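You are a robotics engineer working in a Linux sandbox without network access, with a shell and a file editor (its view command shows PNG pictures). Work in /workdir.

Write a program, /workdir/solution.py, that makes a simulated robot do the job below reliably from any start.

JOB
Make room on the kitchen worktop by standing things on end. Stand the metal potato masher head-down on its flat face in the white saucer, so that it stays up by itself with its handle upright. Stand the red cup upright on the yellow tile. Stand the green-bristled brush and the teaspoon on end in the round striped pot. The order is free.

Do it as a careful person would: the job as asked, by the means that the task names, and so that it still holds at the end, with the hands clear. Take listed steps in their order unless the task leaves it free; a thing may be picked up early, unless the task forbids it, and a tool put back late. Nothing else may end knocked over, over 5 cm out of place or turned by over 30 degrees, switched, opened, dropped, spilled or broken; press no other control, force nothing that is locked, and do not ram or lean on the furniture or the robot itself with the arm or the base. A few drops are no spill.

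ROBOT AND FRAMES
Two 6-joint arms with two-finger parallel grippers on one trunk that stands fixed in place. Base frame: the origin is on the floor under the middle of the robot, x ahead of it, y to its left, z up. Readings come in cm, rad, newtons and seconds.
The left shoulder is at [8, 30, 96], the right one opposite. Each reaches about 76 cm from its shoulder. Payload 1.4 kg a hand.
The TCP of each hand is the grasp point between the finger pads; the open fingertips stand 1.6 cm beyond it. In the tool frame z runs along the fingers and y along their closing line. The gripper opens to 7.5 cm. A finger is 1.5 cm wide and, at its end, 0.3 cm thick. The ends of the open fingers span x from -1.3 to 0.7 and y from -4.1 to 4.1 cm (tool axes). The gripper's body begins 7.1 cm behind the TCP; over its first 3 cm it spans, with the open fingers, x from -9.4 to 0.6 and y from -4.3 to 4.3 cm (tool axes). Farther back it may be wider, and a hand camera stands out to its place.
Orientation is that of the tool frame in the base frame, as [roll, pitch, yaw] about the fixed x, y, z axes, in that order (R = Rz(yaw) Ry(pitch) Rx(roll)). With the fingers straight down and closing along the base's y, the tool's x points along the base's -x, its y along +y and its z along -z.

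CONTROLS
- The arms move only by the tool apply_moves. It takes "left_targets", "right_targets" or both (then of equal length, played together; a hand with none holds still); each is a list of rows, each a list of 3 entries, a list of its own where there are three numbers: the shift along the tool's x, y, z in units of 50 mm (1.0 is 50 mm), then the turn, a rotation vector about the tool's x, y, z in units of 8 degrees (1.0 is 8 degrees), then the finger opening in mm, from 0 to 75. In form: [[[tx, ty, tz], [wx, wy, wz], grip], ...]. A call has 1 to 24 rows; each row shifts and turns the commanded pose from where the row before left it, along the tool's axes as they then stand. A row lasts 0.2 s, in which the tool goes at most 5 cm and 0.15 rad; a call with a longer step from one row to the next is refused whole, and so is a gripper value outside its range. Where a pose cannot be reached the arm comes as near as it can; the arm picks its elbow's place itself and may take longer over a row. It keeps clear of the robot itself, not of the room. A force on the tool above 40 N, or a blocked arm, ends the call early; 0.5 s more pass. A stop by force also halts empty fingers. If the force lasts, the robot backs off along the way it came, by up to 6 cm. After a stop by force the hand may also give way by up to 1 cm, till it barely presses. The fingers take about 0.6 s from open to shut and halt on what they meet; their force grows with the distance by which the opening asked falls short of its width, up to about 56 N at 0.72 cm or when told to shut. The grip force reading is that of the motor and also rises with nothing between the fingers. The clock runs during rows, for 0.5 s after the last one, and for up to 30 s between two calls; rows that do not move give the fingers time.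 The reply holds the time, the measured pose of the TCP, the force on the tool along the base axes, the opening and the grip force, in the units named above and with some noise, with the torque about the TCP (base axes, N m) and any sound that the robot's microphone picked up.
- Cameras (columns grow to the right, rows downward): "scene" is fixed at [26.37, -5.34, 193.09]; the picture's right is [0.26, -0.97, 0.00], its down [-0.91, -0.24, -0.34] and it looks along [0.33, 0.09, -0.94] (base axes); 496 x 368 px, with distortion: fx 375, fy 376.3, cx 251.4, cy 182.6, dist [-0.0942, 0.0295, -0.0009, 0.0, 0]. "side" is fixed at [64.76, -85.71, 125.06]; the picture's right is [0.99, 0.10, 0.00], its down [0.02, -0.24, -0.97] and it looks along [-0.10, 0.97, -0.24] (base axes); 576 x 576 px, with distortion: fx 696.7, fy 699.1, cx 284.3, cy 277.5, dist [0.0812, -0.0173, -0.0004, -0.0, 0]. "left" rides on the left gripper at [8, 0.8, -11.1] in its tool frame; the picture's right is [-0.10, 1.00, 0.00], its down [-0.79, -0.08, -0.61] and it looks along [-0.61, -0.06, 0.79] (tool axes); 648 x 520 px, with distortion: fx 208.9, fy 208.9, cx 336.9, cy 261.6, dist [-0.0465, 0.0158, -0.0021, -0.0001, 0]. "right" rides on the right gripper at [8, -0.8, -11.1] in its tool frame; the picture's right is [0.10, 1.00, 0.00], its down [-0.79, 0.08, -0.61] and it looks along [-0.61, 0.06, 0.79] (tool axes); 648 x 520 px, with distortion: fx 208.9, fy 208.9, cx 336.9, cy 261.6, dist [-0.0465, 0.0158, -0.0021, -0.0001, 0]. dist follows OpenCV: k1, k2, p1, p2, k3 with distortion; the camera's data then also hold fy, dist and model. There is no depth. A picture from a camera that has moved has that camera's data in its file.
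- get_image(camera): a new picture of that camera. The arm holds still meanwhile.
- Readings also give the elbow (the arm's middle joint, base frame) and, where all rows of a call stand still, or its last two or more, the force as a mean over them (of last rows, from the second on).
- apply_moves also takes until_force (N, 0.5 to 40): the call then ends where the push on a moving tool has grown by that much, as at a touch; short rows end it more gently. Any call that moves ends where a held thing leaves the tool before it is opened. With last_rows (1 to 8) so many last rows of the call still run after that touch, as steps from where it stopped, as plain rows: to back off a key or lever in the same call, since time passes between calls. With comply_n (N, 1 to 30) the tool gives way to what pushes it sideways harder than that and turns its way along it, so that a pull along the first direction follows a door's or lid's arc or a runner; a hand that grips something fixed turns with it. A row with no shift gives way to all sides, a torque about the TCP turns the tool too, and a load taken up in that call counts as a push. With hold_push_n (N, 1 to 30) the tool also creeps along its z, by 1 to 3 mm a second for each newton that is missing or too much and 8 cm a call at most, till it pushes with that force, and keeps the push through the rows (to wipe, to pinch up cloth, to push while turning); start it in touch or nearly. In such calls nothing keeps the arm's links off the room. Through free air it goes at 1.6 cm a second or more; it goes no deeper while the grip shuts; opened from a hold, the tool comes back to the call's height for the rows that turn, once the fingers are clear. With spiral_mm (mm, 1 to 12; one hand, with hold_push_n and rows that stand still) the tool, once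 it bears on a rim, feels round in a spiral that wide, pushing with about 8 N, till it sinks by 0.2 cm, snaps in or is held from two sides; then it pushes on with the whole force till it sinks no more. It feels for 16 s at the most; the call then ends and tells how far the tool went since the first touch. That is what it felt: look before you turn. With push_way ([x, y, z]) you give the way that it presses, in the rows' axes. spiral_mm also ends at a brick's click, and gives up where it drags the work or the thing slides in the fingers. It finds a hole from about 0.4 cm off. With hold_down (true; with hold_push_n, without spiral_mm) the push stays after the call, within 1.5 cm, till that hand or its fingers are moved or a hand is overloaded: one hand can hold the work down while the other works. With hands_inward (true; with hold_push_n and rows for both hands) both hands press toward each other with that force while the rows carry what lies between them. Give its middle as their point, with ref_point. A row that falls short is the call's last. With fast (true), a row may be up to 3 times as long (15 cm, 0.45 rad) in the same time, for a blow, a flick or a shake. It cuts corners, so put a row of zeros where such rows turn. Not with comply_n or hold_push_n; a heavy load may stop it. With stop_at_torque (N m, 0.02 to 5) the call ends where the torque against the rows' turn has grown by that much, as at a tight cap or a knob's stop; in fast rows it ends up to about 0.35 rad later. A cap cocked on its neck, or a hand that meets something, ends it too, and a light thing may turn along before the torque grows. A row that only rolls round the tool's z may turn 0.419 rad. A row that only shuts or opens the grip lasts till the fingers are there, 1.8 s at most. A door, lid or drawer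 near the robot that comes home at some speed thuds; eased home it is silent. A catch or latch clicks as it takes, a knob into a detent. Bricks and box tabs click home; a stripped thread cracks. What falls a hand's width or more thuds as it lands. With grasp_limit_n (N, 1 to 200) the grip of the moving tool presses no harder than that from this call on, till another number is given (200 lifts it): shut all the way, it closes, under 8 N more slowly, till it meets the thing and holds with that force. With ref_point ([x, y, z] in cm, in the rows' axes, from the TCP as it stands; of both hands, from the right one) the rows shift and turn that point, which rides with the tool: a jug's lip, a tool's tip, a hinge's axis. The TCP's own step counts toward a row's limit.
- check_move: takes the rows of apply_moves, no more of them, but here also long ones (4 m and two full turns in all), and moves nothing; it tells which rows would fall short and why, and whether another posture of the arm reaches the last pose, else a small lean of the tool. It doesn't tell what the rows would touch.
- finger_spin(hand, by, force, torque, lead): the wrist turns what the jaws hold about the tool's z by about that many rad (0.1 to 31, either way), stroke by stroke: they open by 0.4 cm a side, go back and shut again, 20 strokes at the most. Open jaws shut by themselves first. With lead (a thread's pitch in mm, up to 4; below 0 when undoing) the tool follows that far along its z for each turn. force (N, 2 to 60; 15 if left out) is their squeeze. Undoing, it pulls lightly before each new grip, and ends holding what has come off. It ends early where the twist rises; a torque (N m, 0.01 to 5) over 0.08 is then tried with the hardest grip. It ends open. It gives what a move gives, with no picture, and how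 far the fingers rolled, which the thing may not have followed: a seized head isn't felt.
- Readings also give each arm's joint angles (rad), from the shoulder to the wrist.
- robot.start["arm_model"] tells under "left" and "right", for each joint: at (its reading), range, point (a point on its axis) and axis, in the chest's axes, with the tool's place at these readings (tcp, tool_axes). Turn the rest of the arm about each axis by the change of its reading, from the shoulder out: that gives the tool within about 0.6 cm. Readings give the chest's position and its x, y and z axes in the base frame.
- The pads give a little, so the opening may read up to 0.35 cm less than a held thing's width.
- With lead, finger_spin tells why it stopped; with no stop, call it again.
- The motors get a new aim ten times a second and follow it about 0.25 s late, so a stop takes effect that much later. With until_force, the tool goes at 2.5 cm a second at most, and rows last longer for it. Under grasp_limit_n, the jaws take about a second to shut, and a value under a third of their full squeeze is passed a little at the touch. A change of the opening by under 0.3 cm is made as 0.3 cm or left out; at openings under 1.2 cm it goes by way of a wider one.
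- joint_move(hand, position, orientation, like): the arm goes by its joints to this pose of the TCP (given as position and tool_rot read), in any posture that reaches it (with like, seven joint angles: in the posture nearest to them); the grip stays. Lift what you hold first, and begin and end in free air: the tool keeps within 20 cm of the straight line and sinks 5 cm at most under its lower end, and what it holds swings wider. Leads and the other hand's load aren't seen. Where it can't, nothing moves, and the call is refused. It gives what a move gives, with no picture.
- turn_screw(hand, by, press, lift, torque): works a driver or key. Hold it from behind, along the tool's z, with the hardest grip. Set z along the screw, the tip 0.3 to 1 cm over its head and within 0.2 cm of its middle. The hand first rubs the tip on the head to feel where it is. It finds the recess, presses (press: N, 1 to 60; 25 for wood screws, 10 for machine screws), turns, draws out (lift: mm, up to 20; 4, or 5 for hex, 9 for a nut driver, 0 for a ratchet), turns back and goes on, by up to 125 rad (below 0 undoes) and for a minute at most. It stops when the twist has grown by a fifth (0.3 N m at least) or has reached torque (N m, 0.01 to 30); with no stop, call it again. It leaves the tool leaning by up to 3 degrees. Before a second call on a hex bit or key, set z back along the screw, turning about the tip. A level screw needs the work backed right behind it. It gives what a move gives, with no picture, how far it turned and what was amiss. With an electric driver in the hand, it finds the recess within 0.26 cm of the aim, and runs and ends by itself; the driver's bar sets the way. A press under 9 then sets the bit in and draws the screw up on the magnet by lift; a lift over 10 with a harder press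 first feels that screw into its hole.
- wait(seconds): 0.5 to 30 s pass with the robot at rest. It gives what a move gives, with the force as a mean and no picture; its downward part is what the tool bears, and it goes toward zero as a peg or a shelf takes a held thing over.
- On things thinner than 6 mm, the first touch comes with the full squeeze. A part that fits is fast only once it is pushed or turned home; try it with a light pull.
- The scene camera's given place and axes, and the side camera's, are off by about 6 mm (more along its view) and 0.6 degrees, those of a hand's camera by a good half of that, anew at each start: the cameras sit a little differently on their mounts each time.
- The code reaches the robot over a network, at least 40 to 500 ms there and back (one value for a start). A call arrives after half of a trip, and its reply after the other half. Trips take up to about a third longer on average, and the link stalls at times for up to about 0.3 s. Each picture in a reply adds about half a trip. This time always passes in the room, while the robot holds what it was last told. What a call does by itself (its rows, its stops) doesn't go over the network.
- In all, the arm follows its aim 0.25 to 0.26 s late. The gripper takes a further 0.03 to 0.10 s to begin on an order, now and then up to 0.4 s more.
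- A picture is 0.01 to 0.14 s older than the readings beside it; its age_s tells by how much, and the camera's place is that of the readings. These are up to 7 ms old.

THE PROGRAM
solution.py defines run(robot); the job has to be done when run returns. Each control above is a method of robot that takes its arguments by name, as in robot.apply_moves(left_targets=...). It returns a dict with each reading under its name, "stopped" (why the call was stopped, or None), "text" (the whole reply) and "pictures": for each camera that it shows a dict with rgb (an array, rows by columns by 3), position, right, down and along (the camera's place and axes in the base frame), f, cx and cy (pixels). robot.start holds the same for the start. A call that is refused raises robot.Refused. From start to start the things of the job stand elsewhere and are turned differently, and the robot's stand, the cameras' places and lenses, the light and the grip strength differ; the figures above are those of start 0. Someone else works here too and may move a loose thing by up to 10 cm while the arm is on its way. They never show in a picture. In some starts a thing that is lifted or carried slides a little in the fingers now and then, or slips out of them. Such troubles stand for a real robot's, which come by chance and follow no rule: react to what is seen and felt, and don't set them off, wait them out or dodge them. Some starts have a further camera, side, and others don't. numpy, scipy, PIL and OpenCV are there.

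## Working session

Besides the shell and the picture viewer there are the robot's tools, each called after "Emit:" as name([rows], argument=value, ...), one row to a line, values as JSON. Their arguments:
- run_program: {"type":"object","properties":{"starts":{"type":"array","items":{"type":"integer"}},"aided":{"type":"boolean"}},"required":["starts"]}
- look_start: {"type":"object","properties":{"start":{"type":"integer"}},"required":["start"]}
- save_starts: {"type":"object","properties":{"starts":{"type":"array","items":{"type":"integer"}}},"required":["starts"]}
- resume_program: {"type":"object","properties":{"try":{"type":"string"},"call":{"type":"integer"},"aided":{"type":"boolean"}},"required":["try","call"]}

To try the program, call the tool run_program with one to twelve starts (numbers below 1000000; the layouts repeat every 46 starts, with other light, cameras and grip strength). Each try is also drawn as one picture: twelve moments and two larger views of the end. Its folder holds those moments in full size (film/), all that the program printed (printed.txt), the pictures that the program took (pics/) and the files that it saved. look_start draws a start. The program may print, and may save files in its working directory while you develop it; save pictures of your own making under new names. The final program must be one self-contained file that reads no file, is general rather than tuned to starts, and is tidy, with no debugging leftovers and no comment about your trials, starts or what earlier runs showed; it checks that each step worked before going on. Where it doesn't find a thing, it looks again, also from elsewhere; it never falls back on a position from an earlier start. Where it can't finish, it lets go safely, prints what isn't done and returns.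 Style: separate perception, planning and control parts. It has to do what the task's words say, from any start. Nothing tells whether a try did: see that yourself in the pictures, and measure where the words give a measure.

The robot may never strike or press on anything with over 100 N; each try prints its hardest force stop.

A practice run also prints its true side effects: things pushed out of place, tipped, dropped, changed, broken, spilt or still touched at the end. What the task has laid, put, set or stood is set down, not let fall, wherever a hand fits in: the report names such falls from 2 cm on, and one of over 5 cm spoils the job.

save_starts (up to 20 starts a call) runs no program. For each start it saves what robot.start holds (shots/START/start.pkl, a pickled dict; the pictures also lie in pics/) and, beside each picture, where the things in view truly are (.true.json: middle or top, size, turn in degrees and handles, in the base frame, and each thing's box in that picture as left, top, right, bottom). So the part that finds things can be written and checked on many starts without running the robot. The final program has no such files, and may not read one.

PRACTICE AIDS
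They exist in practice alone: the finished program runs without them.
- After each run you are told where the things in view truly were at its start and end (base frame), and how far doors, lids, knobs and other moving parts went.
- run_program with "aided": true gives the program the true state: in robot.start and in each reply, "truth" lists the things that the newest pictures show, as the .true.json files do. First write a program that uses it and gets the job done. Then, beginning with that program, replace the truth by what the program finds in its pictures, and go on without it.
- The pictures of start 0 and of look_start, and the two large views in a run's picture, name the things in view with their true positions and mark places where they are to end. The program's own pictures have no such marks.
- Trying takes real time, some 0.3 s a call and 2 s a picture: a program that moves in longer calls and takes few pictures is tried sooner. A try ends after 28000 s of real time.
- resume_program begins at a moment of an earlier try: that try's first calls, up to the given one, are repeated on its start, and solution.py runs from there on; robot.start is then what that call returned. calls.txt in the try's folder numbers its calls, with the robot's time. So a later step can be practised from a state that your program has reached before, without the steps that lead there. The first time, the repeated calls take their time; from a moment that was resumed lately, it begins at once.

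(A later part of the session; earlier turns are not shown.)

```bash
cd /workdir; cat src/p0*.py src/p1*.py src/p2*.py
```

```text
"""Stand a masher in a saucer, a cup on a tile, and a brush and a teaspoon in a pot.

Lengths are in cm and angles in rad. A pose is a 4 x 4 matrix in the base frame;
most functions take whole arrays of poses at once.
"""
import collections
import contextlib
import copy
import itertools
from dataclasses import dataclass, field, replace

import cv2
import numpy as np
from scipy import ndimage, sparse
from scipy.spatial.distance import cdist
from scipy.spatial.transform import Rotation

HANDS = ("left", "right")
WORKTOP = 91.0
X, Y, UP = np.eye(3)
DEG = np.pi / 180


class Setback(Exception):
    """A step did not work out; the job looks again and decides anew."""


# ======================================================================
# Geometry and kinematics
# ======================================================================

def unit(v):
    return v / np.maximum(np.linalg.norm(v, axis=-1, keepdims=True), 1e-9)


def shift(x, y=None, z=None):
    """Translation by a vector, or by three numbers."""
    v = np.asarray(x, float) if y is None else np.stack(np.broadcast_arrays(x, y, z), -1)
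    pose = np.tile(np.eye(4), v.shape[:-1] + (1, 1))
    pose[..., :3, 3] = v
    return pose


def turn(axis, angle):
    """Rotation about the axis 'x', 'y' or 'z'."""
    i, j = {"x": (1, 2), "y": (2, 0), "z": (0, 1)}[axis]
    pose = np.tile(np.eye(4), np.shape(angle) + (1, 1))
    pose[..., i, i] = pose[..., j, j] = np.cos(angle)
    pose[..., j, i] = np.sin(angle)
    pose[..., i, j] = -np.sin(angle)
    return pose


def screw(twist):
    """Pose from six numbers: a translation and a rotation vector."""
    twist = np.asarray(twist, float)
    pose = shift(twist[..., :3])
    matrices = Rotation.from_rotvec(twist[..., 3:].reshape(-1, 3)).as_matrix()
    pose[..., :3, :3] = matrices.reshape(twist.shape[:-1] + (3, 3))
    return pose


def unscrew(pose):
    vectors = Rotation.from_matrix(pose[..., :3, :3].reshape(-1, 3, 3)).as_rotvec()
    return np.concatenate([pose[..., :3, 3], vectors.reshape(pose.shape[:-2] + (3,))], -1)


def inverse(pose):
    result = pose.copy()
    result[..., :3, :3] = np.swapaxes(pose[..., :3, :3], -1, -2)
    result[..., :3, 3] = -np.einsum("...ji,...j->...i", pose[..., :3, :3], pose[..., :3, 3])
    return result


def apply(pose, points):
    """Points (n, 3) or one point (3,), given in the pose's frame."""
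    points = np.asarray(points, pose.dtype)
    if points.ndim == 1:
        return pose[..., :3, :3] @ points + pose[..., :3, 3]
    return points @ np.swapaxes(pose[..., :3, :3], -1, -2) + pose[..., None, :3, 3]


def origin(pose):
    return pose[..., :3, 3]


def apart(a, b):
    """Level distance between two poses."""
    return np.linalg.norm(a[..., :2, 3] - b[..., :2, 3], axis=-1)


def offset(a, b, lever=10.0):
    """How far two poses differ, counting their turn by what it does at a lever's end."""
    twist = unscrew(inverse(a) @ b)
    return np.linalg.norm(twist[..., :3], axis=-1) + lever * np.linalg.norm(twist[..., 3:], axis=-1)


def angle_between(a, b):
    return np.arccos(np.clip(np.sum(unit(a) * unit(b), -1), -1, 1))


def grid(*axes):
    """Every combination of the axes' values, as one flat array for each axis."""
    return [a.ravel() for a in np.meshgrid(*axes, indexing="ij")]


def batches(count, size):
    """The numbers up to a count, in runs of about a size."""
    return np.array_split(np.arange(count), count // size + 1)


def subdivide(start, goal, marks, step):
    """Postures between two, so dense that the marks on the arm move about a step at a time."""
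    moves = np.diff(marks(np.linspace(start, goal, 5)), axis=0)
    return np.linspace(start, goal, int(4 * np.linalg.norm(moves, axis=-1).max() / step) + 2)


def opposite(hand):
    return HANDS[1 - HANDS.index(hand)]


def tool_pose(position, heading, tilt, roll=0.0):
    """Tool whose fingers are tilted from straight down toward the heading."""
    return shift(position) @ turn("z", heading) @ turn("y", np.pi - tilt) @ turn("z", roll)


@dataclass
class Arm:
    """Kinematics from an arm's joint readings: yaw, three pitches, side and roll.

    Without errors it gives the pose that the robot reads, with them the true one.
    errors: 6 joint offsets, 3 sags of the pitch joints, 3 for a shift of the whole arm.
    """
    hand: str
    errors: np.ndarray = field(default_factory=lambda: np.zeros(12))

    SHOULDER, UPPER, FORE, WRIST, TOOL = 2.0, 26.4, (-6.0, 0, 24.5), 7.4, (4.4, 0, 16.65)
    LOW = np.array([-2.5, -1.53, 0.3, -1.535, -1.535, -2.059])
    HIGH = np.array([2.5, 2.05, 3.05, 1.535, 1.535, 2.059])
    HOME = np.array([0, 0.137, 2.065, 0.935, 0, 0])

    def __post_init__(self):
        """The position readings are about right at home, in spite of the offsets."""
        self.side = 1 if self.hand == "left" else -1
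        self.base = np.array([6.0, 30.0 * self.side, 96.0])
        drift = origin(self._chain(self.HOME + self._offset(self.HOME))[-1]
                       - self._chain(self.HOME)[-1])
        self.base += self.errors[9:] - drift

    def _offset(self, q):
        chain = np.triu(np.ones((3, 3)))
        lever = np.sin(q[..., 1:4] @ chain - [0, 0.24, 0]) @ chain.T
        offset = self.errors[:6] + np.zeros_like(q)
        offset[..., 1:4] += self.errors[6:9] * (lever - [1.5, 1.2, 0.5])
        return offset

    def _chain(self, q):
        q = np.moveaxis(q, -1, 0)
        upper = shift(self.base) @ turn("z", q[0]) @ shift(self.SHOULDER, 0, 0) @ turn("y", q[1])
        fore = upper @ shift(0, 0, self.UPPER) @ turn("y", q[2])
        wrist = fore @ shift(self.FORE) @ turn("y", q[3])
        knuckle = wrist @ shift(0, 0, self.WRIST) @ turn("x", q[4])
        return upper, fore, wrist, knuckle @ turn("z", q[5]) @ shift(self.TOOL)

    def links(self, q):
        """Poses of upper arm, forearm, wrist and tool."""
        q = np.asarray(q, float)
        return self._chain(q + self._offset(q))

    def tool(self, q):
        return self.links(q)[-1]

    def joints(self, tool):
        """Joint readings for tool poses; the elbow is beyond its end where the arm is too short."""
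        x, y, z = np.moveaxis(apply(tool, -np.array(self.TOOL)) - self.base, -1, 0)
        yaw = np.arctan2(y, x)
        cos, sin = np.cos(yaw)[..., None], np.sin(yaw)[..., None]
        ahead = cos * tool[..., 0, :3] + sin * tool[..., 1, :3]
        aside = cos * tool[..., 1, :3] - sin * tool[..., 0, :3]
        pitch = (np.arctan2(ahead[..., 2], tool[..., 2, 2]) + 1) % (2 * np.pi) - 1
        side = -np.arcsin(np.clip(aside[..., 2], -1, 1))
        roll = np.arctan2(aside[..., 0], aside[..., 1])
        out = np.hypot(x, y) - self.SHOULDER - self.WRIST * np.sin(pitch)
        up = z - self.WRIST * np.cos(pitch)
        upper, fore = self.UPPER, np.linalg.norm(self.FORE)
        cosine = (out ** 2 + up ** 2 - upper ** 2 - fore ** 2) / (2 * upper * fore)
        bend = np.arccos(np.clip(cosine, -1, 1))
        shoulder = np.arctan2(out, up) - np.arctan2(fore * np.sin(bend),
                                                    upper + fore * np.cos(bend))
        elbow = bend + np.arctan2(-self.FORE[0], self.FORE[2])
        q = np.stack([yaw, shoulder, elbow, pitch - shoulder - elbow, side, roll], -1)
        return q - self._offset(q - self.errors[:6])

    def outlooks(self):
        """A stock of postures with the hand over the worktop, and their tool poses."""
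        limits = np.array([(-1.1, 1.1), (-0.8, 1.7), (0.5, 2.7), (-1.4, 1.4), (-1.2, 1.2), (-1.8, 1.8)])
        q = np.random.default_rng(0).uniform(*limits.T, (60000, 6))
        tools = np.concatenate([self.tool(some) for some in np.split(q, 10)])
        fit = (tools[:, 0, 3] > 24) & (np.abs(tools[:, 2, 3] - 113) < 17) & (tools[:, 2, 2] < 0.3)
        return q[fit], tools[fit]

    def leeway(self, q):
        """How far the joints are from their ends; below zero where out of reach."""
        return np.minimum(q - self.LOW, self.HIGH - q).min(-1)


# ======================================================================
# Shapes of the things and of the robot
# ======================================================================

def line(*corners, step=1.0):
    """Points along a polyline and its direction there. Further columns are carried along."""
    corners = np.array(corners, float)
    runs = np.diff(corners[:, :3], axis=0)
    marks = np.r_[0, np.cumsum(np.linalg.norm(runs, axis=1))]
    count = max(1, round(marks[-1] / step))
    at = (np.arange(count) + 0.5) * marks[-1] / count
    points = np.stack([np.interp(at, marks, column) for column in corners.T], 1)
    return points, unit(runs[np.searchsorted(marks, at) - 1])


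def ring(radius, z, count, x=0.0):
    angles = 2 * np.pi * (np.arange(count) + 0.5) / count
    out = np.stack([np.cos(angles), np.sin(angles), 0 * angles], 1)
    return out * radius + [x, 0, z], np.cross(UP, out)


def box(x, y, z, step):
    """Outline of a level rectangle, counter-clockwise."""
    return line((x, y, z), (-x, y, z), (-x, -y, z), (x, -y, z), (x, y, z), step=step)


def facing(tangents, slope):
    """Outward normals of a level outline, raised by slope; zero where seen from all sides."""
    if slope is None:
        return 0 * tangents
    return np.cross(tangents, UP) * np.cos(slope * DEG) + UP * np.sin(slope * DEG)


def crease(curve, slope=None):
    """Edge probes on a sharp edge: point, tangent, two half axes (none) and normal."""
    points, tangents = curve
    return np.stack([points, tangents, 0 * points, 0 * points, facing(tangents, slope)], 1)


def rod(curve, thin, normal=0):
    """Edge probes on both outlines of a rod; its points carry half width and half thickness."""
    points, tangents = curve
    across = unit(np.cross(tangents, thin))
    axes = [across * points[:, 3:4], np.cross(across, tangents) * points[:, 4:5], 0 * across + normal]
    return np.concatenate([np.stack([points[:, :3], side * tangents] + axes, 1)
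                           for side in (1, -1)])


def spots(colour, *curves, slope=None, normal=0):
    """Colour probes: the colour's name, points and normals."""
    return (colour, np.concatenate([points[:, :3] for points, _ in curves]),
            facing(np.concatenate([tangents for _, tangents in curves]), slope) + normal)


def lathe(*profile):
    """Dense points on a body of revolution, from (radius, z) corners."""
    points = line(*[(r, 0, z) for r, z in profile], step=0.25)[0]
    return np.concatenate([ring(r, z, 4 + int(r * 25))[0] for r, _, z in points])


def strip(*corners, thin):
    """Dense points in a rod; its corners carry half width and half thickness."""
    points, tangents = line(*corners, step=0.2)
    across = unit(np.cross(tangents, thin))
    return np.concatenate([points[:, :3] + a * across * points[:, 3:4]
                           + b * np.cross(across, tangents) * points[:, 4:5]
                           for a in np.linspace(-1, 1, 1 + 2 * int(4 * points[:, 3].max() + 1))
                           for b in (-1, 1)])


class Shape:
    """A thing in its own frame, whose origin is where it rests on the worktop.

    edges and spots are probes to find it with, solid is a cloud of points that fills it,
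    and rests are the ways it can lie, the usual one first.
    """
    CELL, BORDER = 0.25, 5.0

    def __init__(self, name, edges, spots=(), solid=(), rests=(np.eye(4),)):
        self.name, self.spots, self.rests = name, spots, np.array(rests)
        self.edges = np.concatenate(edges).astype(np.float32)
        self.middle = (self.edges[:, 0].min(0) + self.edges[:, 0].max(0)) / 2
        if solid:
            cloud = np.concatenate(solid)
            self.corner = cloud.min(0) - self.BORDER
            cells = np.rint((cloud - self.corner) / self.CELL).astype(int)
            empty = np.ones(cells.max(0) + int(self.BORDER / self.CELL), bool)
            empty[tuple(cells.T)] = False
            self.distances = (ndimage.distance_transform_edt(empty) * self.CELL).astype(np.float32)
            self.hull = self._spread_out(cloud, 40)

    @staticmethod
    def _spread_out(cloud, count):
        chosen, gaps = [], np.linalg.norm(cloud - cloud.mean(0), axis=1)
        for _ in range(count):
            chosen.append(cloud[gaps.argmax()])
            gaps = np.minimum(gaps if len(chosen) > 1 else np.inf,
                              np.linalg.norm(cloud - chosen[-1], axis=1))
        return np.array(chosen)

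    def distance(self, points):
        """Distance from the thing to points given in its frame."""
        cells = np.ascontiguousarray((points.reshape(-1, 3) - self.corner).T, np.float32) / self.CELL
        inside = np.clip(cells, 0, np.float32(self.distances.shape)[:, None] - 1)
        near = self.distances[tuple((inside + 0.5).astype(np.int32))]
        return (near + np.sqrt(np.sum((cells - inside) ** 2, 0)) * self.CELL).reshape(points.shape[:-1])


def masher_shape():
    handle = (0, 0, 7.5, 0.8, 0.22), (0, 0, 24.5, 0.8, 0.22)
    wires = [(x, 0, z, 0.22, 0.22) for x, z in ((-2.85, 0.7), (0, 7.4), (2.85, 0.7))]
    eye = [(1.13 * np.sin(a), 0, 25.7 - 1.13 * np.cos(a), 0.17, 0.17)
           for a in np.linspace(0, 2 * np.pi, 9)]
    plate = (-3.3, 0, 0.15, 1.75, 0.15), (3.3, 0, 0.15, 1.75, 0.15)
    return Shape(
        "masher",
        [rod(line(*handle, step=1.4), Y), rod(line(*wires, step=1.4), Y), rod(line(*eye), Y),
         crease(box(3.3, 1.75, 0.15, 1.0))],
        [spots("steel", line(*handle, step=2.5)), spots("dark", box(2.3, 0.9, 0.3, 2.2))],
        [strip(*handle, thin=Y), strip(*wires, thin=Y), strip(*eye, thin=Y), strip(*plate, thin=UP)],
        [np.eye(4), shift(0, 12, 1.75) @ turn("x", 93.4 * DEG),
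         shift(12, 0, 3.3) @ turn("y", -94.5 * DEG)])


def cup_shape():
    body = (0, 0, 0.5, 2.78, 2.78), (0, 0, 5.9, 3.25, 3.25)
    handle = [(x, 0, z, 0.5, 0.5) for x, z in ((3.3, 5.0), (5.2, 5.0), (6.2, 4.4), (6.5, 3.3),
                                               (6.1, 2.1), (5.0, 1.45), (3.0, 1.3))]
    return Shape(
        "cup",
        [rod(line(*body), Y), rod(line(*handle), Y, X + UP), crease(ring(2.97, 5.92, 20)),
         crease(ring(3.22, 5.95, 16), 150), crease(ring(2.68, 0.2, 16), -15)],
        [spots("red", ring(3.1, 4.6, 8), ring(2.85, 1.8, 8), slope=-5),
         spots("red", line(*handle[:4], step=0.9), normal=X + UP),
         spots("pale", ring(1.8, 5.9, 5), slope=90)],
        [lathe((0, 0), (2.65, 0), (3.2, 6)), strip(*handle, thin=Y)],
        [np.eye(4)] + [shift(0, 0, 2.6) @ turn("y", 84.3 * DEG) @ turn("z", side * 65 * DEG)
                       for side in (1, -1)])


def spoon_shape():
    handle = [(-7, 0, 0.12, 0.33, 0.1), (-5.5, 0, 0.18, 0.38, 0.1), (-4, 0, 0.35, 0.36, 0.1),
              (-2, 0, 0.7, 0.3, 0.1), (0, 0, 1.0, 0.22, 0.1), (2.3, 0, 1.3, 0.18, 0.1)]
    angles = np.linspace(0, 2 * np.pi, 17)
    rim = np.stack([4.72 - 2.3 * np.cos(angles), -1.45 * np.sin(angles),
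                    1.05 + 0.25 * np.cos(angles)], 1)
    bowl = [(x, 0, 0.65, y, 0.3 * y) for x, y, _ in rim[8:] * (1, 1, 0)]
    return Shape(
        "teaspoon",
        [rod(line(*handle, step=0.8), UP), crease(line(*rim[1:-1], step=0.7)),
         crease(line((-7, 0.1, 0.12), (-7, -0.1, 0.12)))],
        [],
        [strip(*handle, thin=UP), strip(*bowl, thin=UP)],
        [np.eye(4), shift(0, 0, 1.6) @ turn("y", -5 * DEG) @ turn("x", np.pi)])


def brush_shape():
    handle = [(-10.3, 0, 0.55, 0.85, 0.5), (-7.5, 0, 0.55, 0.95, 0.5), (-3, 0, 0.55, 0.8, 0.5),
              (1, 0, 0.55, 0.95, 0.5), (4.3, 0, 0.55, 1.25, 0.5)]
    head = (4.3, 0, 0.55, 1.7, 0.55), (10.3, 0, 0.55, 1.75, 0.45)
    return Shape(
        "brush",
        [rod(line(*handle), UP), rod(line(*head), UP),
         crease(line((4.3, -1.2, 0.8), (4.3, 1.2, 0.8), step=0.6)),
         crease(line((10.3, -1.4, 0.55), (10.3, 1.4, 0.55), step=0.7)),
         crease(line((-10.3, -0.5, 0.55), (-10.3, 0.5, 0.55), step=0.5))],
        [spots("green", *[line((4.5, y, 0.7), (10.1, y, 0.7), step=1.4) for y in (-0.9, 0.9)])],
        [strip(*handle, thin=UP), strip(*head, thin=UP)])


def pot_shape():
    wall = ((3.6, 0), (4.0, 1.1), (5.3, 2.4), (6.0, 4.0), (6.3, 5.8), (5.9, 8.1), (5.5, 9.2),
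            (4.9, 10.1), (3.7, 11.5), (3.3, 11.9), (2.9, 11.7))
    stripes = ((3.2, 11.95, None), (3.7, 11.55, 50), (4.9, 10.1, 35), (5.5, 9.15, 25),
               (5.8, 8.1, 15), (5.9, 3.9, -15))
    return Shape(
        "pot",
        [crease(ring(r, z, 16), slope) for r, z, slope in stripes],
        [spots("yellow", ring(4.3, 10.85, 10), slope=45),
         spots("green", ring(5.68, 8.6, 10), slope=15)],
        [lathe(*wall)])


def saucer_shape():
    return Shape(
        "saucer",
        [crease(ring(6.5, 1.2, 40)), crease(ring(3.8, 0.5, 8))],
        [spots("white", ring(5.5, 1.2, 10), ring(2.2, 0.5, 4)), spots("wood", ring(8.5, 0, 8))],
        [lathe((0, 0.4), (3.75, 0.4), (4.9, 1.2), (6.5, 1.6))])


def tile_shape():
    return Shape(
        "tile",
        [crease(box(5.2, 5.2, 1.2, 1.0))],
        [spots("yellow", box(4.3, 4.3, 1.2, 2.2)), spots("wood", ring(9.5, 0, 6))],
        [strip((-5.25, 0, 0.6, 5.25, 0.55), (5.25, 0, 0.6, 5.25, 0.55), thin=UP)])


def hob_shape():
    """The row of knobs, from the front one on, with the hob's and the worktop's edges."""
    knobs = (0, 12, 24)
    return Shape(
        "hob",
        [rod(line((x, 0, 1, 1.6, 1.6), (x, 0, 3.2, 1.5, 1.5), step=0.7), Y) for x in knobs]
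        + [crease(line((-5, -5, 0.3), (30, -5, 0.3), step=3)),
           crease(line((-14.7, -60, 0), (-14.7, 10, 0), step=4))],
        [spots("dark", *[ring(0.6, 2.2, 3, x) for x in knobs]),
         spots("white", line((-5, -3.4, 0.6), (29, -3.4, 0.6), step=6)),
         spots("wood", line((-11, -20, 0), (-11, 10, 0), step=6))])


def fingers_shape():
    """The open fingers' outlines toward the hand's camera, in the tool frame."""
    outline = np.array([(-4.1, 3.75, -3.65), (-0.45, 3.75, 1.25), (0.45, 3.8, 1.58),
                        (0.47, 4.05, 1.55), (0.75, 4.36, -1.55), (1.1, 5.75, -5.7)])
    return Shape("fingers", [crease(line(*outline * (1, side, 1), step=0.3)) for side in (1, -1)])


class Body:
    """Balls (x, y, z, radius) that fill an arm, in the frames of its links."""
    UPPER = [(0, 0, z, 3.5) for z in (15, 20)] + [(0, 0, 26.4, 4.8)]
    FORE = [(-4.5, 0, 3, 4.2)] + [(-6, 0, z, 3.2) for z in (8, 12, 16, 20)]
    WRIST = [(0, 0, 0, 4.5), (0, 0, 7.4, 3.8), (-6.6, 0, 7.4, 4.2)]
    HAND = ([(-4.4, 0, z, 3.2) for z in (-9, -12.5)] + [(-8, 0, -10, 2.4)]
            + [(x, y, -7.6, 1.9) for x in (-0.8, -4.4, -8) for y in (-3.2, 0, 3.2)]
            + [(x, 0, -11.4, 1.2) for x in (0.5, 3, 5.5)] + [(8.5, 0, -11.6, 2.1)])
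    # Balls (x, z, radius) that lie behind a finger's pad, from the tip on.
    FINGER = np.array([(0, 1.15, 0.45), (0.1, 0.3, 0.55), (-0.9, 0, 0.55), (0.1, -0.9, 0.7),
                       (-1.9, -1.3, 0.7), (0, -2.4, 0.95), (-3.4, -2.9, 0.95), (-0.2, -4.3, 1.3),
                       (-5.6, -4.4, 1.1), (-0.3, -6, 1.4), (-8.4, -5.7, 1.3)])
    RADII = np.r_[np.array(UPPER + FORE + WRIST + HAND)[:, 3], np.tile(FINGER[:, 2], 2)]
    LINKS = slice(0, len(UPPER + FORE + WRIST))
    FINGERS = slice(-2 * len(FINGER), None)

    @classmethod
    def centres(cls, links, opening):
        """The balls' centres, for the links' poses."""
        x, z, radius = cls.FINGER.T
        fingers = [np.stack([x, side * (opening / 2 + radius), z], 1) for side in (1, -1)]
        parts = [np.array(part)[:, :3] for part in (cls.UPPER, cls.FORE, cls.WRIST, cls.HAND)]
        parts[-1] = np.concatenate([parts[-1]] + fingers)
        return np.concatenate([apply(link, part) for link, part in zip(links, parts)], -2)

    @staticmethod
    def blocks(opening):
        """Corners of convex blocks that hold what a hand's camera sees of the hand."""
        finger = np.array([(0.6, 0, 1.7), (-0.6, 0, 1.5), (0.6, 0.4, 1.7), (1.2, 2.3, -5.4),
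                           (1.2, 2.3, -6.6), (1.2, 0, -6.6), (-6, 0, -6), (-5, 2, -7)])
        return [(finger + (0, opening / 2, 0)) * (1, side, 1) for side in (1, -1)] + [
            np.stack(grid((1.1, -9), (-4.6, 4.6), (-5.9, -8.4)), 1),
            np.stack(grid((-1.5, -6), (-2.8, 2.8), (-8, -15)), 1)]
```

```bash
cd /workdir; cat src/p3*.py src/p4*.py src/p5*.py
```

```text
# ======================================================================
# Perception: pictures and the cameras' calibration
# ======================================================================

def sample(image, uv):
    """Values of a float image at an array of pixels; nan off the picture."""
    flat = uv.reshape(-1, 2)
    padded = np.concatenate([flat, np.zeros((1024 - len(flat) % 1024, 2), np.float32)])
    values = cv2.remap(image, padded.reshape(-1, 1024, 2), None, cv2.INTER_LINEAR,
                       borderValue=(np.nan,) * 4)
    values = values.reshape((-1,) + image.shape[2:])
    return values[:len(flat)].reshape(uv.shape[:-1] + image.shape[2:])


def overlaps(rays, centres, radii):
    """Whether unit rays from the origin meet any of some balls."""
    least = np.sqrt(np.maximum(np.sum(centres ** 2, -1) - radii ** 2, 0))
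    return (rays @ np.swapaxes(centres, -1, -2) > least[..., None, :]).any(-1)


def in_sight(points, centre, radius):
    """Whether a ball leaves points in sight from the origin."""
    length = np.einsum("...i,...i", points, points)
    ahead = np.einsum("...i,...i", points, centre)
    share = np.clip(ahead / length, 0, 1)
    return np.sum(centre ** 2, -1) - share * (2 * ahead - share * length) > radius ** 2


class View:
    """A picture with its lens, the camera's given pose and its calibrated pose."""

    # Lowest and highest lightness, redness and yellowness, as logarithms against the wood.
    COLOURS = {"wood": ((-0.5, -0.08, -0.1), (0.4, 0.13, 0.22)),
               "white": ((-0.6, -0.3, -0.5), (9, -0.05, -0.07)),
               "pale": ((-1.2, -0.3, -0.5), (9, 0.05, 0.05)),
               "steel": ((-9, -0.25, -0.4), (-0.2, 0.13, 0.25)),
               "dark": ((-9, -0.3, -0.6), (-0.5, 0.2, 0.3)),
               "red": ((-9, 0.25, -9), (9, 9, 9)),
               "yellow": ((-0.9, -0.25, 0.2), (9, 0.12, 9)),
               "green": ((-9, -9, -0.3), (9, -0.23, 9))}
    SOFTNESS = np.array([0.3, 0.06, 0.08], np.float32)

    def __init__(self, camera, picture):
        self.camera = camera
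        self.rgb = np.ascontiguousarray(picture["rgb"][..., :3], np.uint8)
        self.focal = (picture["f"], picture.get("fy", picture["f"]))
        self.centre = (picture["cx"], picture["cy"])
        self.dist = [float(d) for d in picture.get("dist", np.zeros(5))]
        u, _, vt = np.linalg.svd(np.array([picture[k] for k in ("right", "down", "along")]).T)
        self.given = shift(picture["position"])
        self.given[:3, :3] = u @ vt
        self.pose = self.given
        self.joints = None
        self.slack = np.zeros(6)
        self.hidden = np.zeros(self.rgb.shape[:2], bool)
        self.features = []
        self.wood = np.zeros(3, np.float32)
        self.cache = None

    def pixels(self, local):
        """Pixels of points in the camera's frame; those behind it fall off the picture."""
        depth = np.maximum(local[..., 2], 1e-3)
        x, y = local[..., 0] / depth, local[..., 1] / depth
        r = np.minimum(x * x + y * y, 6)
        k1, k2, p1, p2 = self.dist[:4]
        gain = 1 + r * (k1 + k2 * r) + 2 * (p1 * y + p2 * x)
        uv = np.stack([(x * gain + p2 * r) * self.focal[0] + self.centre[0],
                       (y * gain + p1 * r) * self.focal[1] + self.centre[1]], -1)
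        return np.clip(uv, -3000, 3000).astype(np.float32)

    def project(self, points):
        return self.pixels((points - origin(self.pose)) @ self.pose[:3, :3])

    def shadow(self, blocks):
        """The pixels that convex blocks cover, given their corners in the camera's frame."""
        mask = np.zeros(self.hidden.shape, np.uint8)
        for corners in blocks:
            outline = cv2.convexHull(np.rint(self.pixels(corners)).astype(np.int32))
            cv2.fillConvexPoly(mask, outline, 1)
        return cv2.dilate(mask, np.ones((5, 5), np.uint8)) > 0

    def hide_balls(self, centres, radii):
        height, width = self.hidden.shape
        rows, columns = grid(np.arange(1.5, height, 4), np.arange(1.5, width, 4))
        plane = cv2.undistortPoints((np.c_[columns, rows][:, None] - self.centre) / self.focal,
                                    np.eye(3), np.array(self.dist))[:, 0]
        covered = overlaps(unit(np.c_[plane, np.ones(len(plane))]),
                           apply(inverse(self.pose), centres), radii)
        coarse = covered.reshape(len(np.unique(rows)), -1).astype(np.uint8)
        self.hidden |= cv2.resize(coarse, (width, height), interpolation=cv2.INTER_NEAREST) > 0

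    def tones(self):
        """Lightness, redness and yellowness; nan where the robot is in the way."""
        if self.cache is None:
            smooth = cv2.GaussianBlur(self.rgb.astype(np.float32), (0, 0), 0.7)
            mix = np.array([(1 / 3, 1 / 3, 1 / 3), (1, -1, 0), (0.5, 0.5, -1)], np.float32)
            self.cache = cv2.transform(cv2.log(smooth + 20), mix)
            self.cache[self.hidden] = np.nan
        return self.cache

    def balance(self, otherwise):
        """Take the tone of the worktop's wood from this picture, if it shows enough of it."""
        x, y = grid(np.arange(38, 80.0), np.arange(-30, 30.0))
        tones = sample(self.tones(), self.project(np.c_[x, y, np.full(len(x), WORKTOP)]))
        tones = tones[np.isfinite(tones[:, 0])]
        woody = tones[(np.abs(tones[:, 1:] - otherwise[1:]) < (0.13, 0.22)).all(1)]
        self.wood = np.median(woody, 0) if len(woody) > 150 else otherwise

    def colour(self, name, uv):
        """How well pixels have a colour, from 0 to 1."""
        tones = sample(self.tones(), uv)
        low, high = np.float32(self.COLOURS[name]) + self.wood
        inside = np.minimum(tones - low, high - tones) / self.SOFTNESS
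        return np.clip(np.minimum.reduce([inside[..., n] for n in range(3)]) + 0.5, 0, 1)


class Calibration:
    """Finds where the cameras and hands truly are, by bundle adjustment.

    The readings come from the motors and are degrees off. Texture on the worktop and
    the wall is matched between pictures, and the offsets and sag of the joints, the
    cameras' mounts and a little slack for each picture are fitted to the matches.
    """

    # Planes on which pictures are straightened for matching: corner, steps, size.
    PLANES = (((100, 65, WORKTOP), (0, -0.2, 0), (-0.2, 0, 0), (600, 350)),
              ((92, 75, 150), (0, -0.25, 0), (0, 0, -0.25), (560, 260)))
    # Expected sizes of the errors: of an arm and its camera's mount, the scene camera, a picture.
    ARM_SPREAD = np.r_[np.array([0.7, 0.5, 0.5, 3, 2, 3, 0.2, 0.2, 0.2]) * DEG, np.full(3, 0.2),
                       np.full(3, 0.3), np.full(3, 0.2 * DEG)]
    SCENE_SPREAD = np.r_[0.5, 0.5, 0.8, np.full(3, 0.5 * DEG)]
    SLACK_SPREAD = np.r_[np.full(3, 0.06), np.full(3, 0.15 * DEG)]
    SPAN = {"left": slice(0, 18), "right": slice(18, 36), "scene": slice(36, 42)}
    MATCH_NOISE, FINGER_NOISE = 0.005, 0.03
    FIRST, PARTNERS, MATCHES_PER_PAIR = 13, (8, 4), 70

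    def __init__(self, mounts):
        self.mounts = mounts
        self.errors = np.zeros(42)
        self.arms = {hand: Arm(hand) for hand in HANDS}
        self.fingertips = {}
        self.views = []
        self.matches = np.zeros((0, 9))

    def mount(self, hand):
        return self.mounts[hand] @ screw(self.errors[self.SPAN[hand]][12:])

    def _camera_poses(self, views, errors, slack):
        """Poses of views that one camera took."""
        camera = views[0].camera
        if camera not in HANDS:
            return np.array([view.given for view in views]) @ screw(errors)
        tools = Arm(camera, errors[:12]).tool([view.joints for view in views])
        return tools @ screw(slack) @ self.mounts[camera] @ screw(errors[12:])

    def place(self, view):
        """Give a view its pose from what is known so far."""
        if view.camera in HANDS and view.joints is None:
            view.joints = Arm(view.camera).joints(view.given @ inverse(self.mounts[view.camera]))
        errors = self.errors[self.SPAN[view.camera]]
        view.pose = self._camera_poses([view], errors, view.slack)[0]

    def _features(self, view, plane):
        """Rays, descriptors and places of the features on a straightened picture."""
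        corner, across, down = (np.array(v, float) for v in plane[:3])
        cols, rows = np.meshgrid(*map(np.arange, plane[3]))
        uv = view.project(corner + cols[..., None] * across + rows[..., None] * down)
        grey = cv2.cvtColor(view.rgb, cv2.COLOR_RGB2GRAY)
        flat = cv2.remap(grey, uv, None, cv2.INTER_CUBIC, borderMode=cv2.BORDER_REPLICATE)
        free = cv2.remap((~view.hidden).astype(np.uint8), uv, None, cv2.INTER_NEAREST)
        sift = cv2.SIFT_create(contrastThreshold=0.012)
        found = sift.detect(flat, cv2.erode(free, np.ones((9, 9), np.uint8)))
        keys = list({key.pt: key for key in found}.values())
        if len(keys) < 5:
            return None
        for key in keys:
            key.angle = 0
        keys, words = sift.compute(flat, keys)
        spots = np.array([key.pt for key in keys]) - 0.25
        places = corner + spots[:, :1] * across + spots[:, 1:] * down
        rays = unit(apply(inverse(view.pose), places))
        return rays, np.sqrt(words / words.sum(1, keepdims=True)), places.astype(np.float32)

    def _match(self, i, j):
        """Rows of: both views' numbers, both rays, and a flag for lying on the worktop."""
        rows = [np.zeros((0, 9))]
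        for a, b in zip(self.views[i].features, self.views[j].features):
            if a is None or b is None:
                continue
            cost = 2 - 2 * a[1] @ b[1].T
            gap = np.sum(a[2] ** 2, 1)[:, None] + np.sum(b[2] ** 2, 1) - 2 * a[2] @ b[2].T
            cost[gap > 14 ** 2] = 9
            best, lowest = cost.argmin(1), np.partition(cost, 1, 1)
            mutual = cost.argmin(0)[best] == np.arange(len(best))
            good = np.flatnonzero(mutual & (lowest[:, 0] < np.minimum(0.2, 0.55 * lowest[:, 1])))
            good = good[np.linspace(0, len(good) - 1, min(len(good), self.MATCHES_PER_PAIR),
                                    dtype=int)]
            rows.append(np.c_[np.tile([i, j], (len(good), 1)), a[0][good], b[0][best[good]],
                              self._bare(self.views[i], a[2][good])])
        return np.concatenate(rows)

    @staticmethod
    def _bare(view, places):
        """Whether places on a matching plane are plain wood of the worktop."""
        near = (places[:, 2] == WORKTOP) & (places[:, 0] > 38) & (places[:, 0] < 78)
        around = view.project(places[:, None] + ring(0.7, 0, 6)[0])
        return near & (view.colour("wood", around).mean(1) > 0.8)

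    def add(self, view):
        """Match a view with the first ones, unless one like it is already there."""
        if any(old.camera == view.camera and offset(old.pose, view.pose, 20) < 7 for old in self.views):
            return
        view.features = [self._features(view, plane) for plane in self.PLANES]
        new = len(self.views)
        self.views.append(view)
        olds = sorted({*range(min(new, self.FIRST)), *range(max(new - 2, 0), new)})
        pairs = [self._match(new, old) for old in olds
                 if np.linalg.norm(origin(view.pose) - origin(self.views[old].pose)) > 2.5]
        pairs.sort(key=len, reverse=True)
        count = self.PARTNERS[new > self.FIRST]
        with_scene = [pair for pair in pairs[count:] if len(pair) and pair[0, 1] == 0]
        self.matches = np.concatenate([self.matches] + pairs[:count] + with_scene)

    def _misfit(self, p1, a, p2, b):
        """Angles by which matches miss: across their epipolar line, and along it
        if they lie on the worktop."""
        base = p2 - p1 + 1e-6
        n1, n2 = np.cross(base, a), np.cross(base, b)
        across = np.sum(n1 * b, 1) / np.sqrt(np.sum(n1 ** 2 + n2 ** 2, 1))
        level = unit(base[:, :2])
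        spots, blur = [], 0
        for p, ray in ((p1, a), (p2, b)):
            fall = np.minimum(ray[:, 2], -0.05)
            length = (WORKTOP - p[:, 2]) / fall
            spots.append(p[:, :2] + ray[:, :2] * length[:, None])
            blur = blur + length ** 2 * (1 + (np.sum(ray[:, :2] * level, 1) / fall) ** 2)
        return np.stack([across, np.sum((spots[0] - spots[1]) * level, 1) / np.sqrt(blur)])

    def _match_equations(self, tolerance):
        """Weighted misfits and their derivatives by a small twist of each camera."""
        poses = np.array([view.pose for view in self.views])
        ends = self.matches[:, :2].astype(int).T
        rays = (self.matches[:, 2:5], self.matches[:, 5:8])

        def place(camera_poses, end):
            pose = camera_poses[ends[end]]
            return origin(pose), np.einsum("nij,nj->ni", pose[:, :3, :3], rays[end])

        first, second = place(poses, 0), place(poses, 1)
        misfit = self._misfit(*first, *second)
        nudged = [poses @ screw(step) for step in np.eye(6) * 1e-6]
        slopes = np.stack([self._misfit(*place(p, 0), *second) for p in nudged]
                          + [self._misfit(*first, *place(p, 1)) for p in nudged], -1)
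        weight = 1 / (1 + np.cumsum(misfit ** 2, 0) / tolerance ** 2) / self.MATCH_NOISE
        weight[1] *= self.matches[:, 8]
        slopes = (slopes - misfit[..., None]) * weight[..., None] / 1e-6
        columns = np.tile((ends.T[:, :, None] * 6 + np.arange(6)).ravel(), 2)
        matrix = sparse.csr_matrix((slopes.ravel(), columns, np.arange(0, slopes.size + 1, 12)),
                                   shape=(misfit.size, 6 * len(poses)))
        return (matrix.T @ matrix).toarray(), matrix.T @ (misfit * weight).ravel()

    def _pose_slopes(self):
        """Derivatives of the views' poses by the errors and by their slack."""
        count = len(self.views)
        slopes = np.zeros((count, 6, 42 + 6 * count))
        for camera, span in self.SPAN.items():
            numbers = [n for n, view in enumerate(self.views) if view.camera == camera]
            if not numbers:
                continue
            views, errors = [self.views[n] for n in numbers], self.errors[span]
            slack = np.array([view.slack for view in views])
            nudged = [self._camera_poses(views, errors + step, slack)
                      for step in np.eye(len(errors)) * 1e-6]
            nudged += [self._camera_poses(views, errors, slack + step) for step in np.eye(6) * 1e-6]
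            twists = unscrew(inverse(np.array([view.pose for view in views])) @ np.array(nudged))
            for n, twist in zip(numbers, twists.transpose(1, 2, 0) / 1e-6):
                slopes[n, :, span] = twist[:, :-6]
                slopes[n, :, 42 + 6 * n:48 + 6 * n] = twist[:, -6:]
        return slopes.reshape(6 * count, -1)

    def adjust(self, tolerances):
        """One Gauss-Newton step for each tolerance, beyond which a match counts as wrong."""
        spread = np.r_[self.ARM_SPREAD, self.ARM_SPREAD, self.SCENE_SPREAD,
                       np.tile(self.SLACK_SPREAD, len(self.views))]
        for tolerance in tolerances if len(self.matches) else ():
            x = np.concatenate([self.errors] + [view.slack for view in self.views])
            chain = self._pose_slopes()
            normal, gradient = self._match_equations(tolerance)
            normal = chain.T @ normal @ chain + np.diag(spread ** -2)
            gradient = chain.T @ gradient + x / spread ** 2
            for hand, (point, seen) in self.fingertips.items():
                part = slice(self.SPAN[hand].start + 12, self.SPAN[hand].stop)
                nudged = self.mounts[hand] @ screw(x[part] + np.eye(6) * 1e-6)
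                now = apply(inverse(self.mount(hand)), point)
                slopes = (apply(inverse(nudged), point) - now).T / 1e-6 / self.FINGER_NOISE
                normal[part, part] += slopes.T @ slopes
                gradient[part] += slopes.T @ (now - seen) / self.FINGER_NOISE
            x -= np.linalg.solve(normal, gradient)
            self.errors = x[:42]
            self.arms = {hand: Arm(hand, x[self.SPAN[hand]][:12]) for hand in HANDS}
            for view, slack in zip(self.views, x[42:].reshape(-1, 6)):
                view.slack = slack
                errors = self.errors[self.SPAN[view.camera]]
                view.pose = self._camera_poses([view], errors, slack)[0]




# ======================================================================
# Perception: fitting shapes to pictures
# ======================================================================

class Sight:
    """The evidence that one view gives for poses of a shape.

    The poses are given in a frame; screens are balls that hide what lies behind them.
    """

    def __init__(self, view, shape, frame=np.eye(4), screens=(), lying=True):
        self.view, self.shape = view, shape
        self.frame = inverse(view.pose) @ frame
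        self.screens = [(apply(inverse(view.pose), centre).astype(np.float32), radius)
                        for centre, radius in screens]
        self.spots = [group for group in shape.spots if lying or group[0] != "wood"]

    def _open(self, points):
        """Whether the screens leave points in the camera's frame in sight."""
        return np.all([in_sight(points, *screen) for screen in self.screens], 0)

    def worth(self, pose):
        """The share of the outline that is seen, times the pixels to a centimetre."""
        distance = np.linalg.norm(apply(self.frame @ pose, self.shape.middle))
        return np.isfinite(self.edges(pose[None], 1.2)).mean() * self.view.focal[0] / distance

    def edges(self, poses, reach):
        """For each edge probe, by how much the contrast across it exceeds that along it.

        Pixels as far as reach to either side are compared. Unseen probes give nan.
        """
        local = (self.frame @ poses).astype(np.float32)
        points, tangents, wide, thick, normals = self.shape.edges.transpose(1, 0, 2)
        rays = points - origin(inverse(local))[:, None]
        out = np.cross(tangents, rays)
        distance = np.sqrt(np.einsum("...i,...i", out, out)) + 1e-6
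        extent = np.hypot(*(np.einsum("nmi,mi->nm", out, axis) for axis in (wide, thick))) / distance
        extent /= np.sqrt(np.maximum(1 - (extent / distance) ** 2, 0.2))
        least = (local[:, 2, :3] @ points.T + local[:, 2, 3:]) * (reach / self.view.focal[0])
        extent = np.where(extent > 0, np.maximum(extent, least), 0)
        outline = points + out * (extent / distance)[..., None]
        seen = apply(local, outline)
        uv = self.view.pixels(seen)
        along = reach * unit(self.view.pixels(apply(local, outline + 0.2 * tangents)) - uv)
        contrasts = []
        for step in (along[..., ::-1] * np.float32([1, -1]), along):
            change = sample(self.view.tones(), uv + step) - sample(self.view.tones(), uv - step)
            contrasts.append(1 / (1 + 4 * np.sqrt(change ** 2 @ np.float32([1, 4, 3]))))
        front = np.einsum("nmi,mi->nm", rays, normals) <= 0
        return np.where(front & self._open(seen), contrasts[1] - contrasts[0], np.nan)

    def colours(self, poses):
        """How many colour probes are seen, and how well all the colours agree, from 0 to 1."""
        local = (self.frame @ poses).astype(np.float32)
        camera = origin(inverse(local))
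        count, groups, agreement = (np.zeros(len(poses)) for _ in range(3))
        for colour, points, normals in self.spots:
            seen = apply(local, points)
            fit = self.view.colour(colour, self.view.pixels(seen))
            valid = (camera @ normals.T >= np.sum(points * normals, 1)) & self._open(seen)
            valid &= np.isfinite(fit)
            number = valid.sum(1)
            mean = np.where(valid, fit, 0).sum(1) / np.maximum(number, 1)
            agreement += np.log(0.05 + 0.95 * mean) * (number > 0)
            groups += number > 0
            count += number
        return count * (groups / max(len(self.spots), 1)), np.exp(agreement / np.maximum(groups, 1))


class Fit:
    """Searches for the pose with which a shape best explains some sights."""

    CHANCE_COLOUR, CHANCE_EDGE, NO_COLOUR, KEPT = 0.4, 0.1, 0.7, 12

    def __init__(self, sights):
        self.sights = sights
        self.random = np.random.default_rng(0)

    def focused(self, pose, count):
        """A fit with those sights that show a pose best."""
        worths = np.array([sight.worth(pose) for sight in self.sights])
        return Fit([self.sights[n] for n in np.argsort(-worths)[:count] if worths[n] > 1])

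    def score(self, poses, reach=None):
        """Evidence beyond chance, summed over the probes; without reach, of colours alone."""
        flat = poses.reshape(-1, 4, 4)
        total = np.zeros(len(flat))
        for sight, some in itertools.product(self.sights, batches(len(flat), 3000)):
            count, agreement = sight.colours(flat[some])
            total[some] += count * (agreement - self.CHANCE_COLOUR)
            if reach:
                total[some] += np.nansum(sight.edges(flat[some], reach) - self.CHANCE_EDGE, 1)
        return total.reshape(poses.shape[:-2])

    def quality(self, pose):
        """How many whole outlines the sights add up to, and how well they support a pose."""
        if not self.sights:
            return 0, 0
        edges = np.array([sight.edges(pose[None], 1.2)[0] for sight in self.sights])
        count, agreement = np.array([sight.colours(pose[None]) for sight in self.sights])[..., 0].T
        seen = np.isfinite(edges).sum()
        colours = count @ agreement / count.sum() if count.any() else self.NO_COLOUR
        return seen / edges.shape[1], colours * np.nansum(edges) / max(seen, 1)

    def refine(self, pivot, tail, spread, reaches=(2, 1.5, 1.2, 1.2, 1.2), tries=48):
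        """The best pose of the form pivot @ screw(twist) @ tail.

        A cross-entropy search for twists of about the given spread, one round for each reach.
        """
        best = np.zeros(6)
        steps = self.random.normal(size=(2 * tries, 6))
        for reach in reaches:
            steps[0] = 0
            twists = best + steps
            scores = self.score(pivot @ screw(twists * spread) @ tail, reach)
            scores -= 0.1 * np.sum(twists ** 2 * (spread > 0), -1)
            kept = twists[np.argsort(-scores)[:self.KEPT]]
            best = kept[0]
            steps = self.random.normal(size=(tries, self.KEPT)) @ (kept - best)
            steps *= self.random.uniform(0.3, 1.2, (tries, 1)) / np.sqrt(self.KEPT)
        return pivot @ screw(best * spread) @ tail

    def search(self, pivots, tails, spread, seeds=5):
        """The best pose near any of many guesses, each a pivot with its tail."""
        poses = pivots @ tails
        chosen, scores = np.arange(len(poses)), 0
        for n, sight in enumerate(self.sights, 1):
            scores = scores + Fit([sight]).score(poses[chosen])
            order = np.argsort(-scores)[:max(len(poses) // (4 * n), 500)]
            chosen, scores = chosen[order], scores[order]
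        chosen = chosen[:500]
        scores = self.score(poses[chosen], 3)
        marks = apply(poses[chosen], self.sights[0].shape.edges[::12, 0])
        found = []
        while len(found) < seeds and np.isfinite(scores).any():
            n = chosen[scores.argmax()]
            scores[np.linalg.norm(marks - marks[scores.argmax()], axis=-1).max(1) < 2.5] = -np.inf
            pose = self.focused(poses[n], 3).refine(pivots[n], tails[n], spread, (3, 2.5, 2, 1.5))
            found.append((self.score(pose, 1.5), pose, tails[n]))
        _, pose, tail = max(found, key=lambda entry: entry[0])
        return self.focused(pose, 5).refine(pose @ inverse(tail), tail, spread / 3)


class Mosaic:
    """A view from above, merged from pictures, of what stands out from the wood around it.

    It finds a flat, shiny thing, which has no colour of its own.
    """

    CELL, REACH, HEIGHT = 0.25, 36, 0.8

    def __init__(self, views, low, high, blocks):
        x, y = np.meshgrid(*map(np.arange, low, high, [self.CELL] * 2), indexing="ij")
        self.places = np.stack([x, y, np.full(x.shape, WORKTOP + self.HEIGHT)], -1)
        total, weights = 0, 0.2
        for view in views:
            uv = view.project(self.places)
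            flat = cv2.remap(view.rgb, uv, None, cv2.INTER_LINEAR, borderMode=cv2.BORDER_REPLICATE)
            odd = np.linalg.norm(np.log((flat + 20.0) / (cv2.medianBlur(flat, 25) + 20.0)), axis=2)
            ahead = [apply(inverse(view.pose), block) for block in blocks]
            covered = view.hidden | view.shadow(block for block in ahead if block[:, 2].min() > 1)
            rays = origin(view.pose) - self.places
            sharpness = view.focal[0] * rays[..., 2] / np.sum(rays ** 2, -1)
            weight = cv2.remap(np.uint8(~covered), uv, None, cv2.INTER_NEAREST)
            weight = weight * np.minimum(sharpness / 3, 1) ** 2
            total, weights = total + weight * np.clip(odd / 0.3 - 0.3, 0, 1), weights + weight
        self.image = np.float32(total / weights)

    def _template(self, shape):
        """Weights that count for the shape's outline from above, and against a band around it."""
        steps = np.arange(-self.REACH, self.REACH + 1) * self.CELL
        points = np.stack(grid(steps, steps, np.arange(0.2, 1.2, 0.3)), 1)
        gaps = shape.distance(points).reshape(len(steps), len(steps), -1).min(-1)
        inside, band = gaps < 0.1, (gaps > 0.7) & (gaps < 1.8)
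        return np.float32(inside / inside.sum() - 1.5 * band / band.sum())

    def matches(self, shape, count):
        """The level poses at which a shape fits best, and how well, up to 1."""
        template = self._template(shape)
        angles = np.arange(0, 360, 6.0)
        scores = np.array([cv2.filter2D(self.image, -1, cv2.warpAffine(
            template, cv2.getRotationMatrix2D((self.REACH, self.REACH), angle, 1), template.shape),
            borderType=cv2.BORDER_CONSTANT) for angle in angles])
        best = scores.max(0)
        peaks = np.argwhere(best == ndimage.maximum_filter(best, 9))
        rows, columns = peaks[np.argsort(-best[tuple(peaks.T)])[:count]].T
        headings = angles[scores[:, rows, columns].argmax(0)] * DEG
        return (shift(self.places[rows, columns] - self.HEIGHT * UP) @ turn("z", headings),
                best[rows, columns])
```

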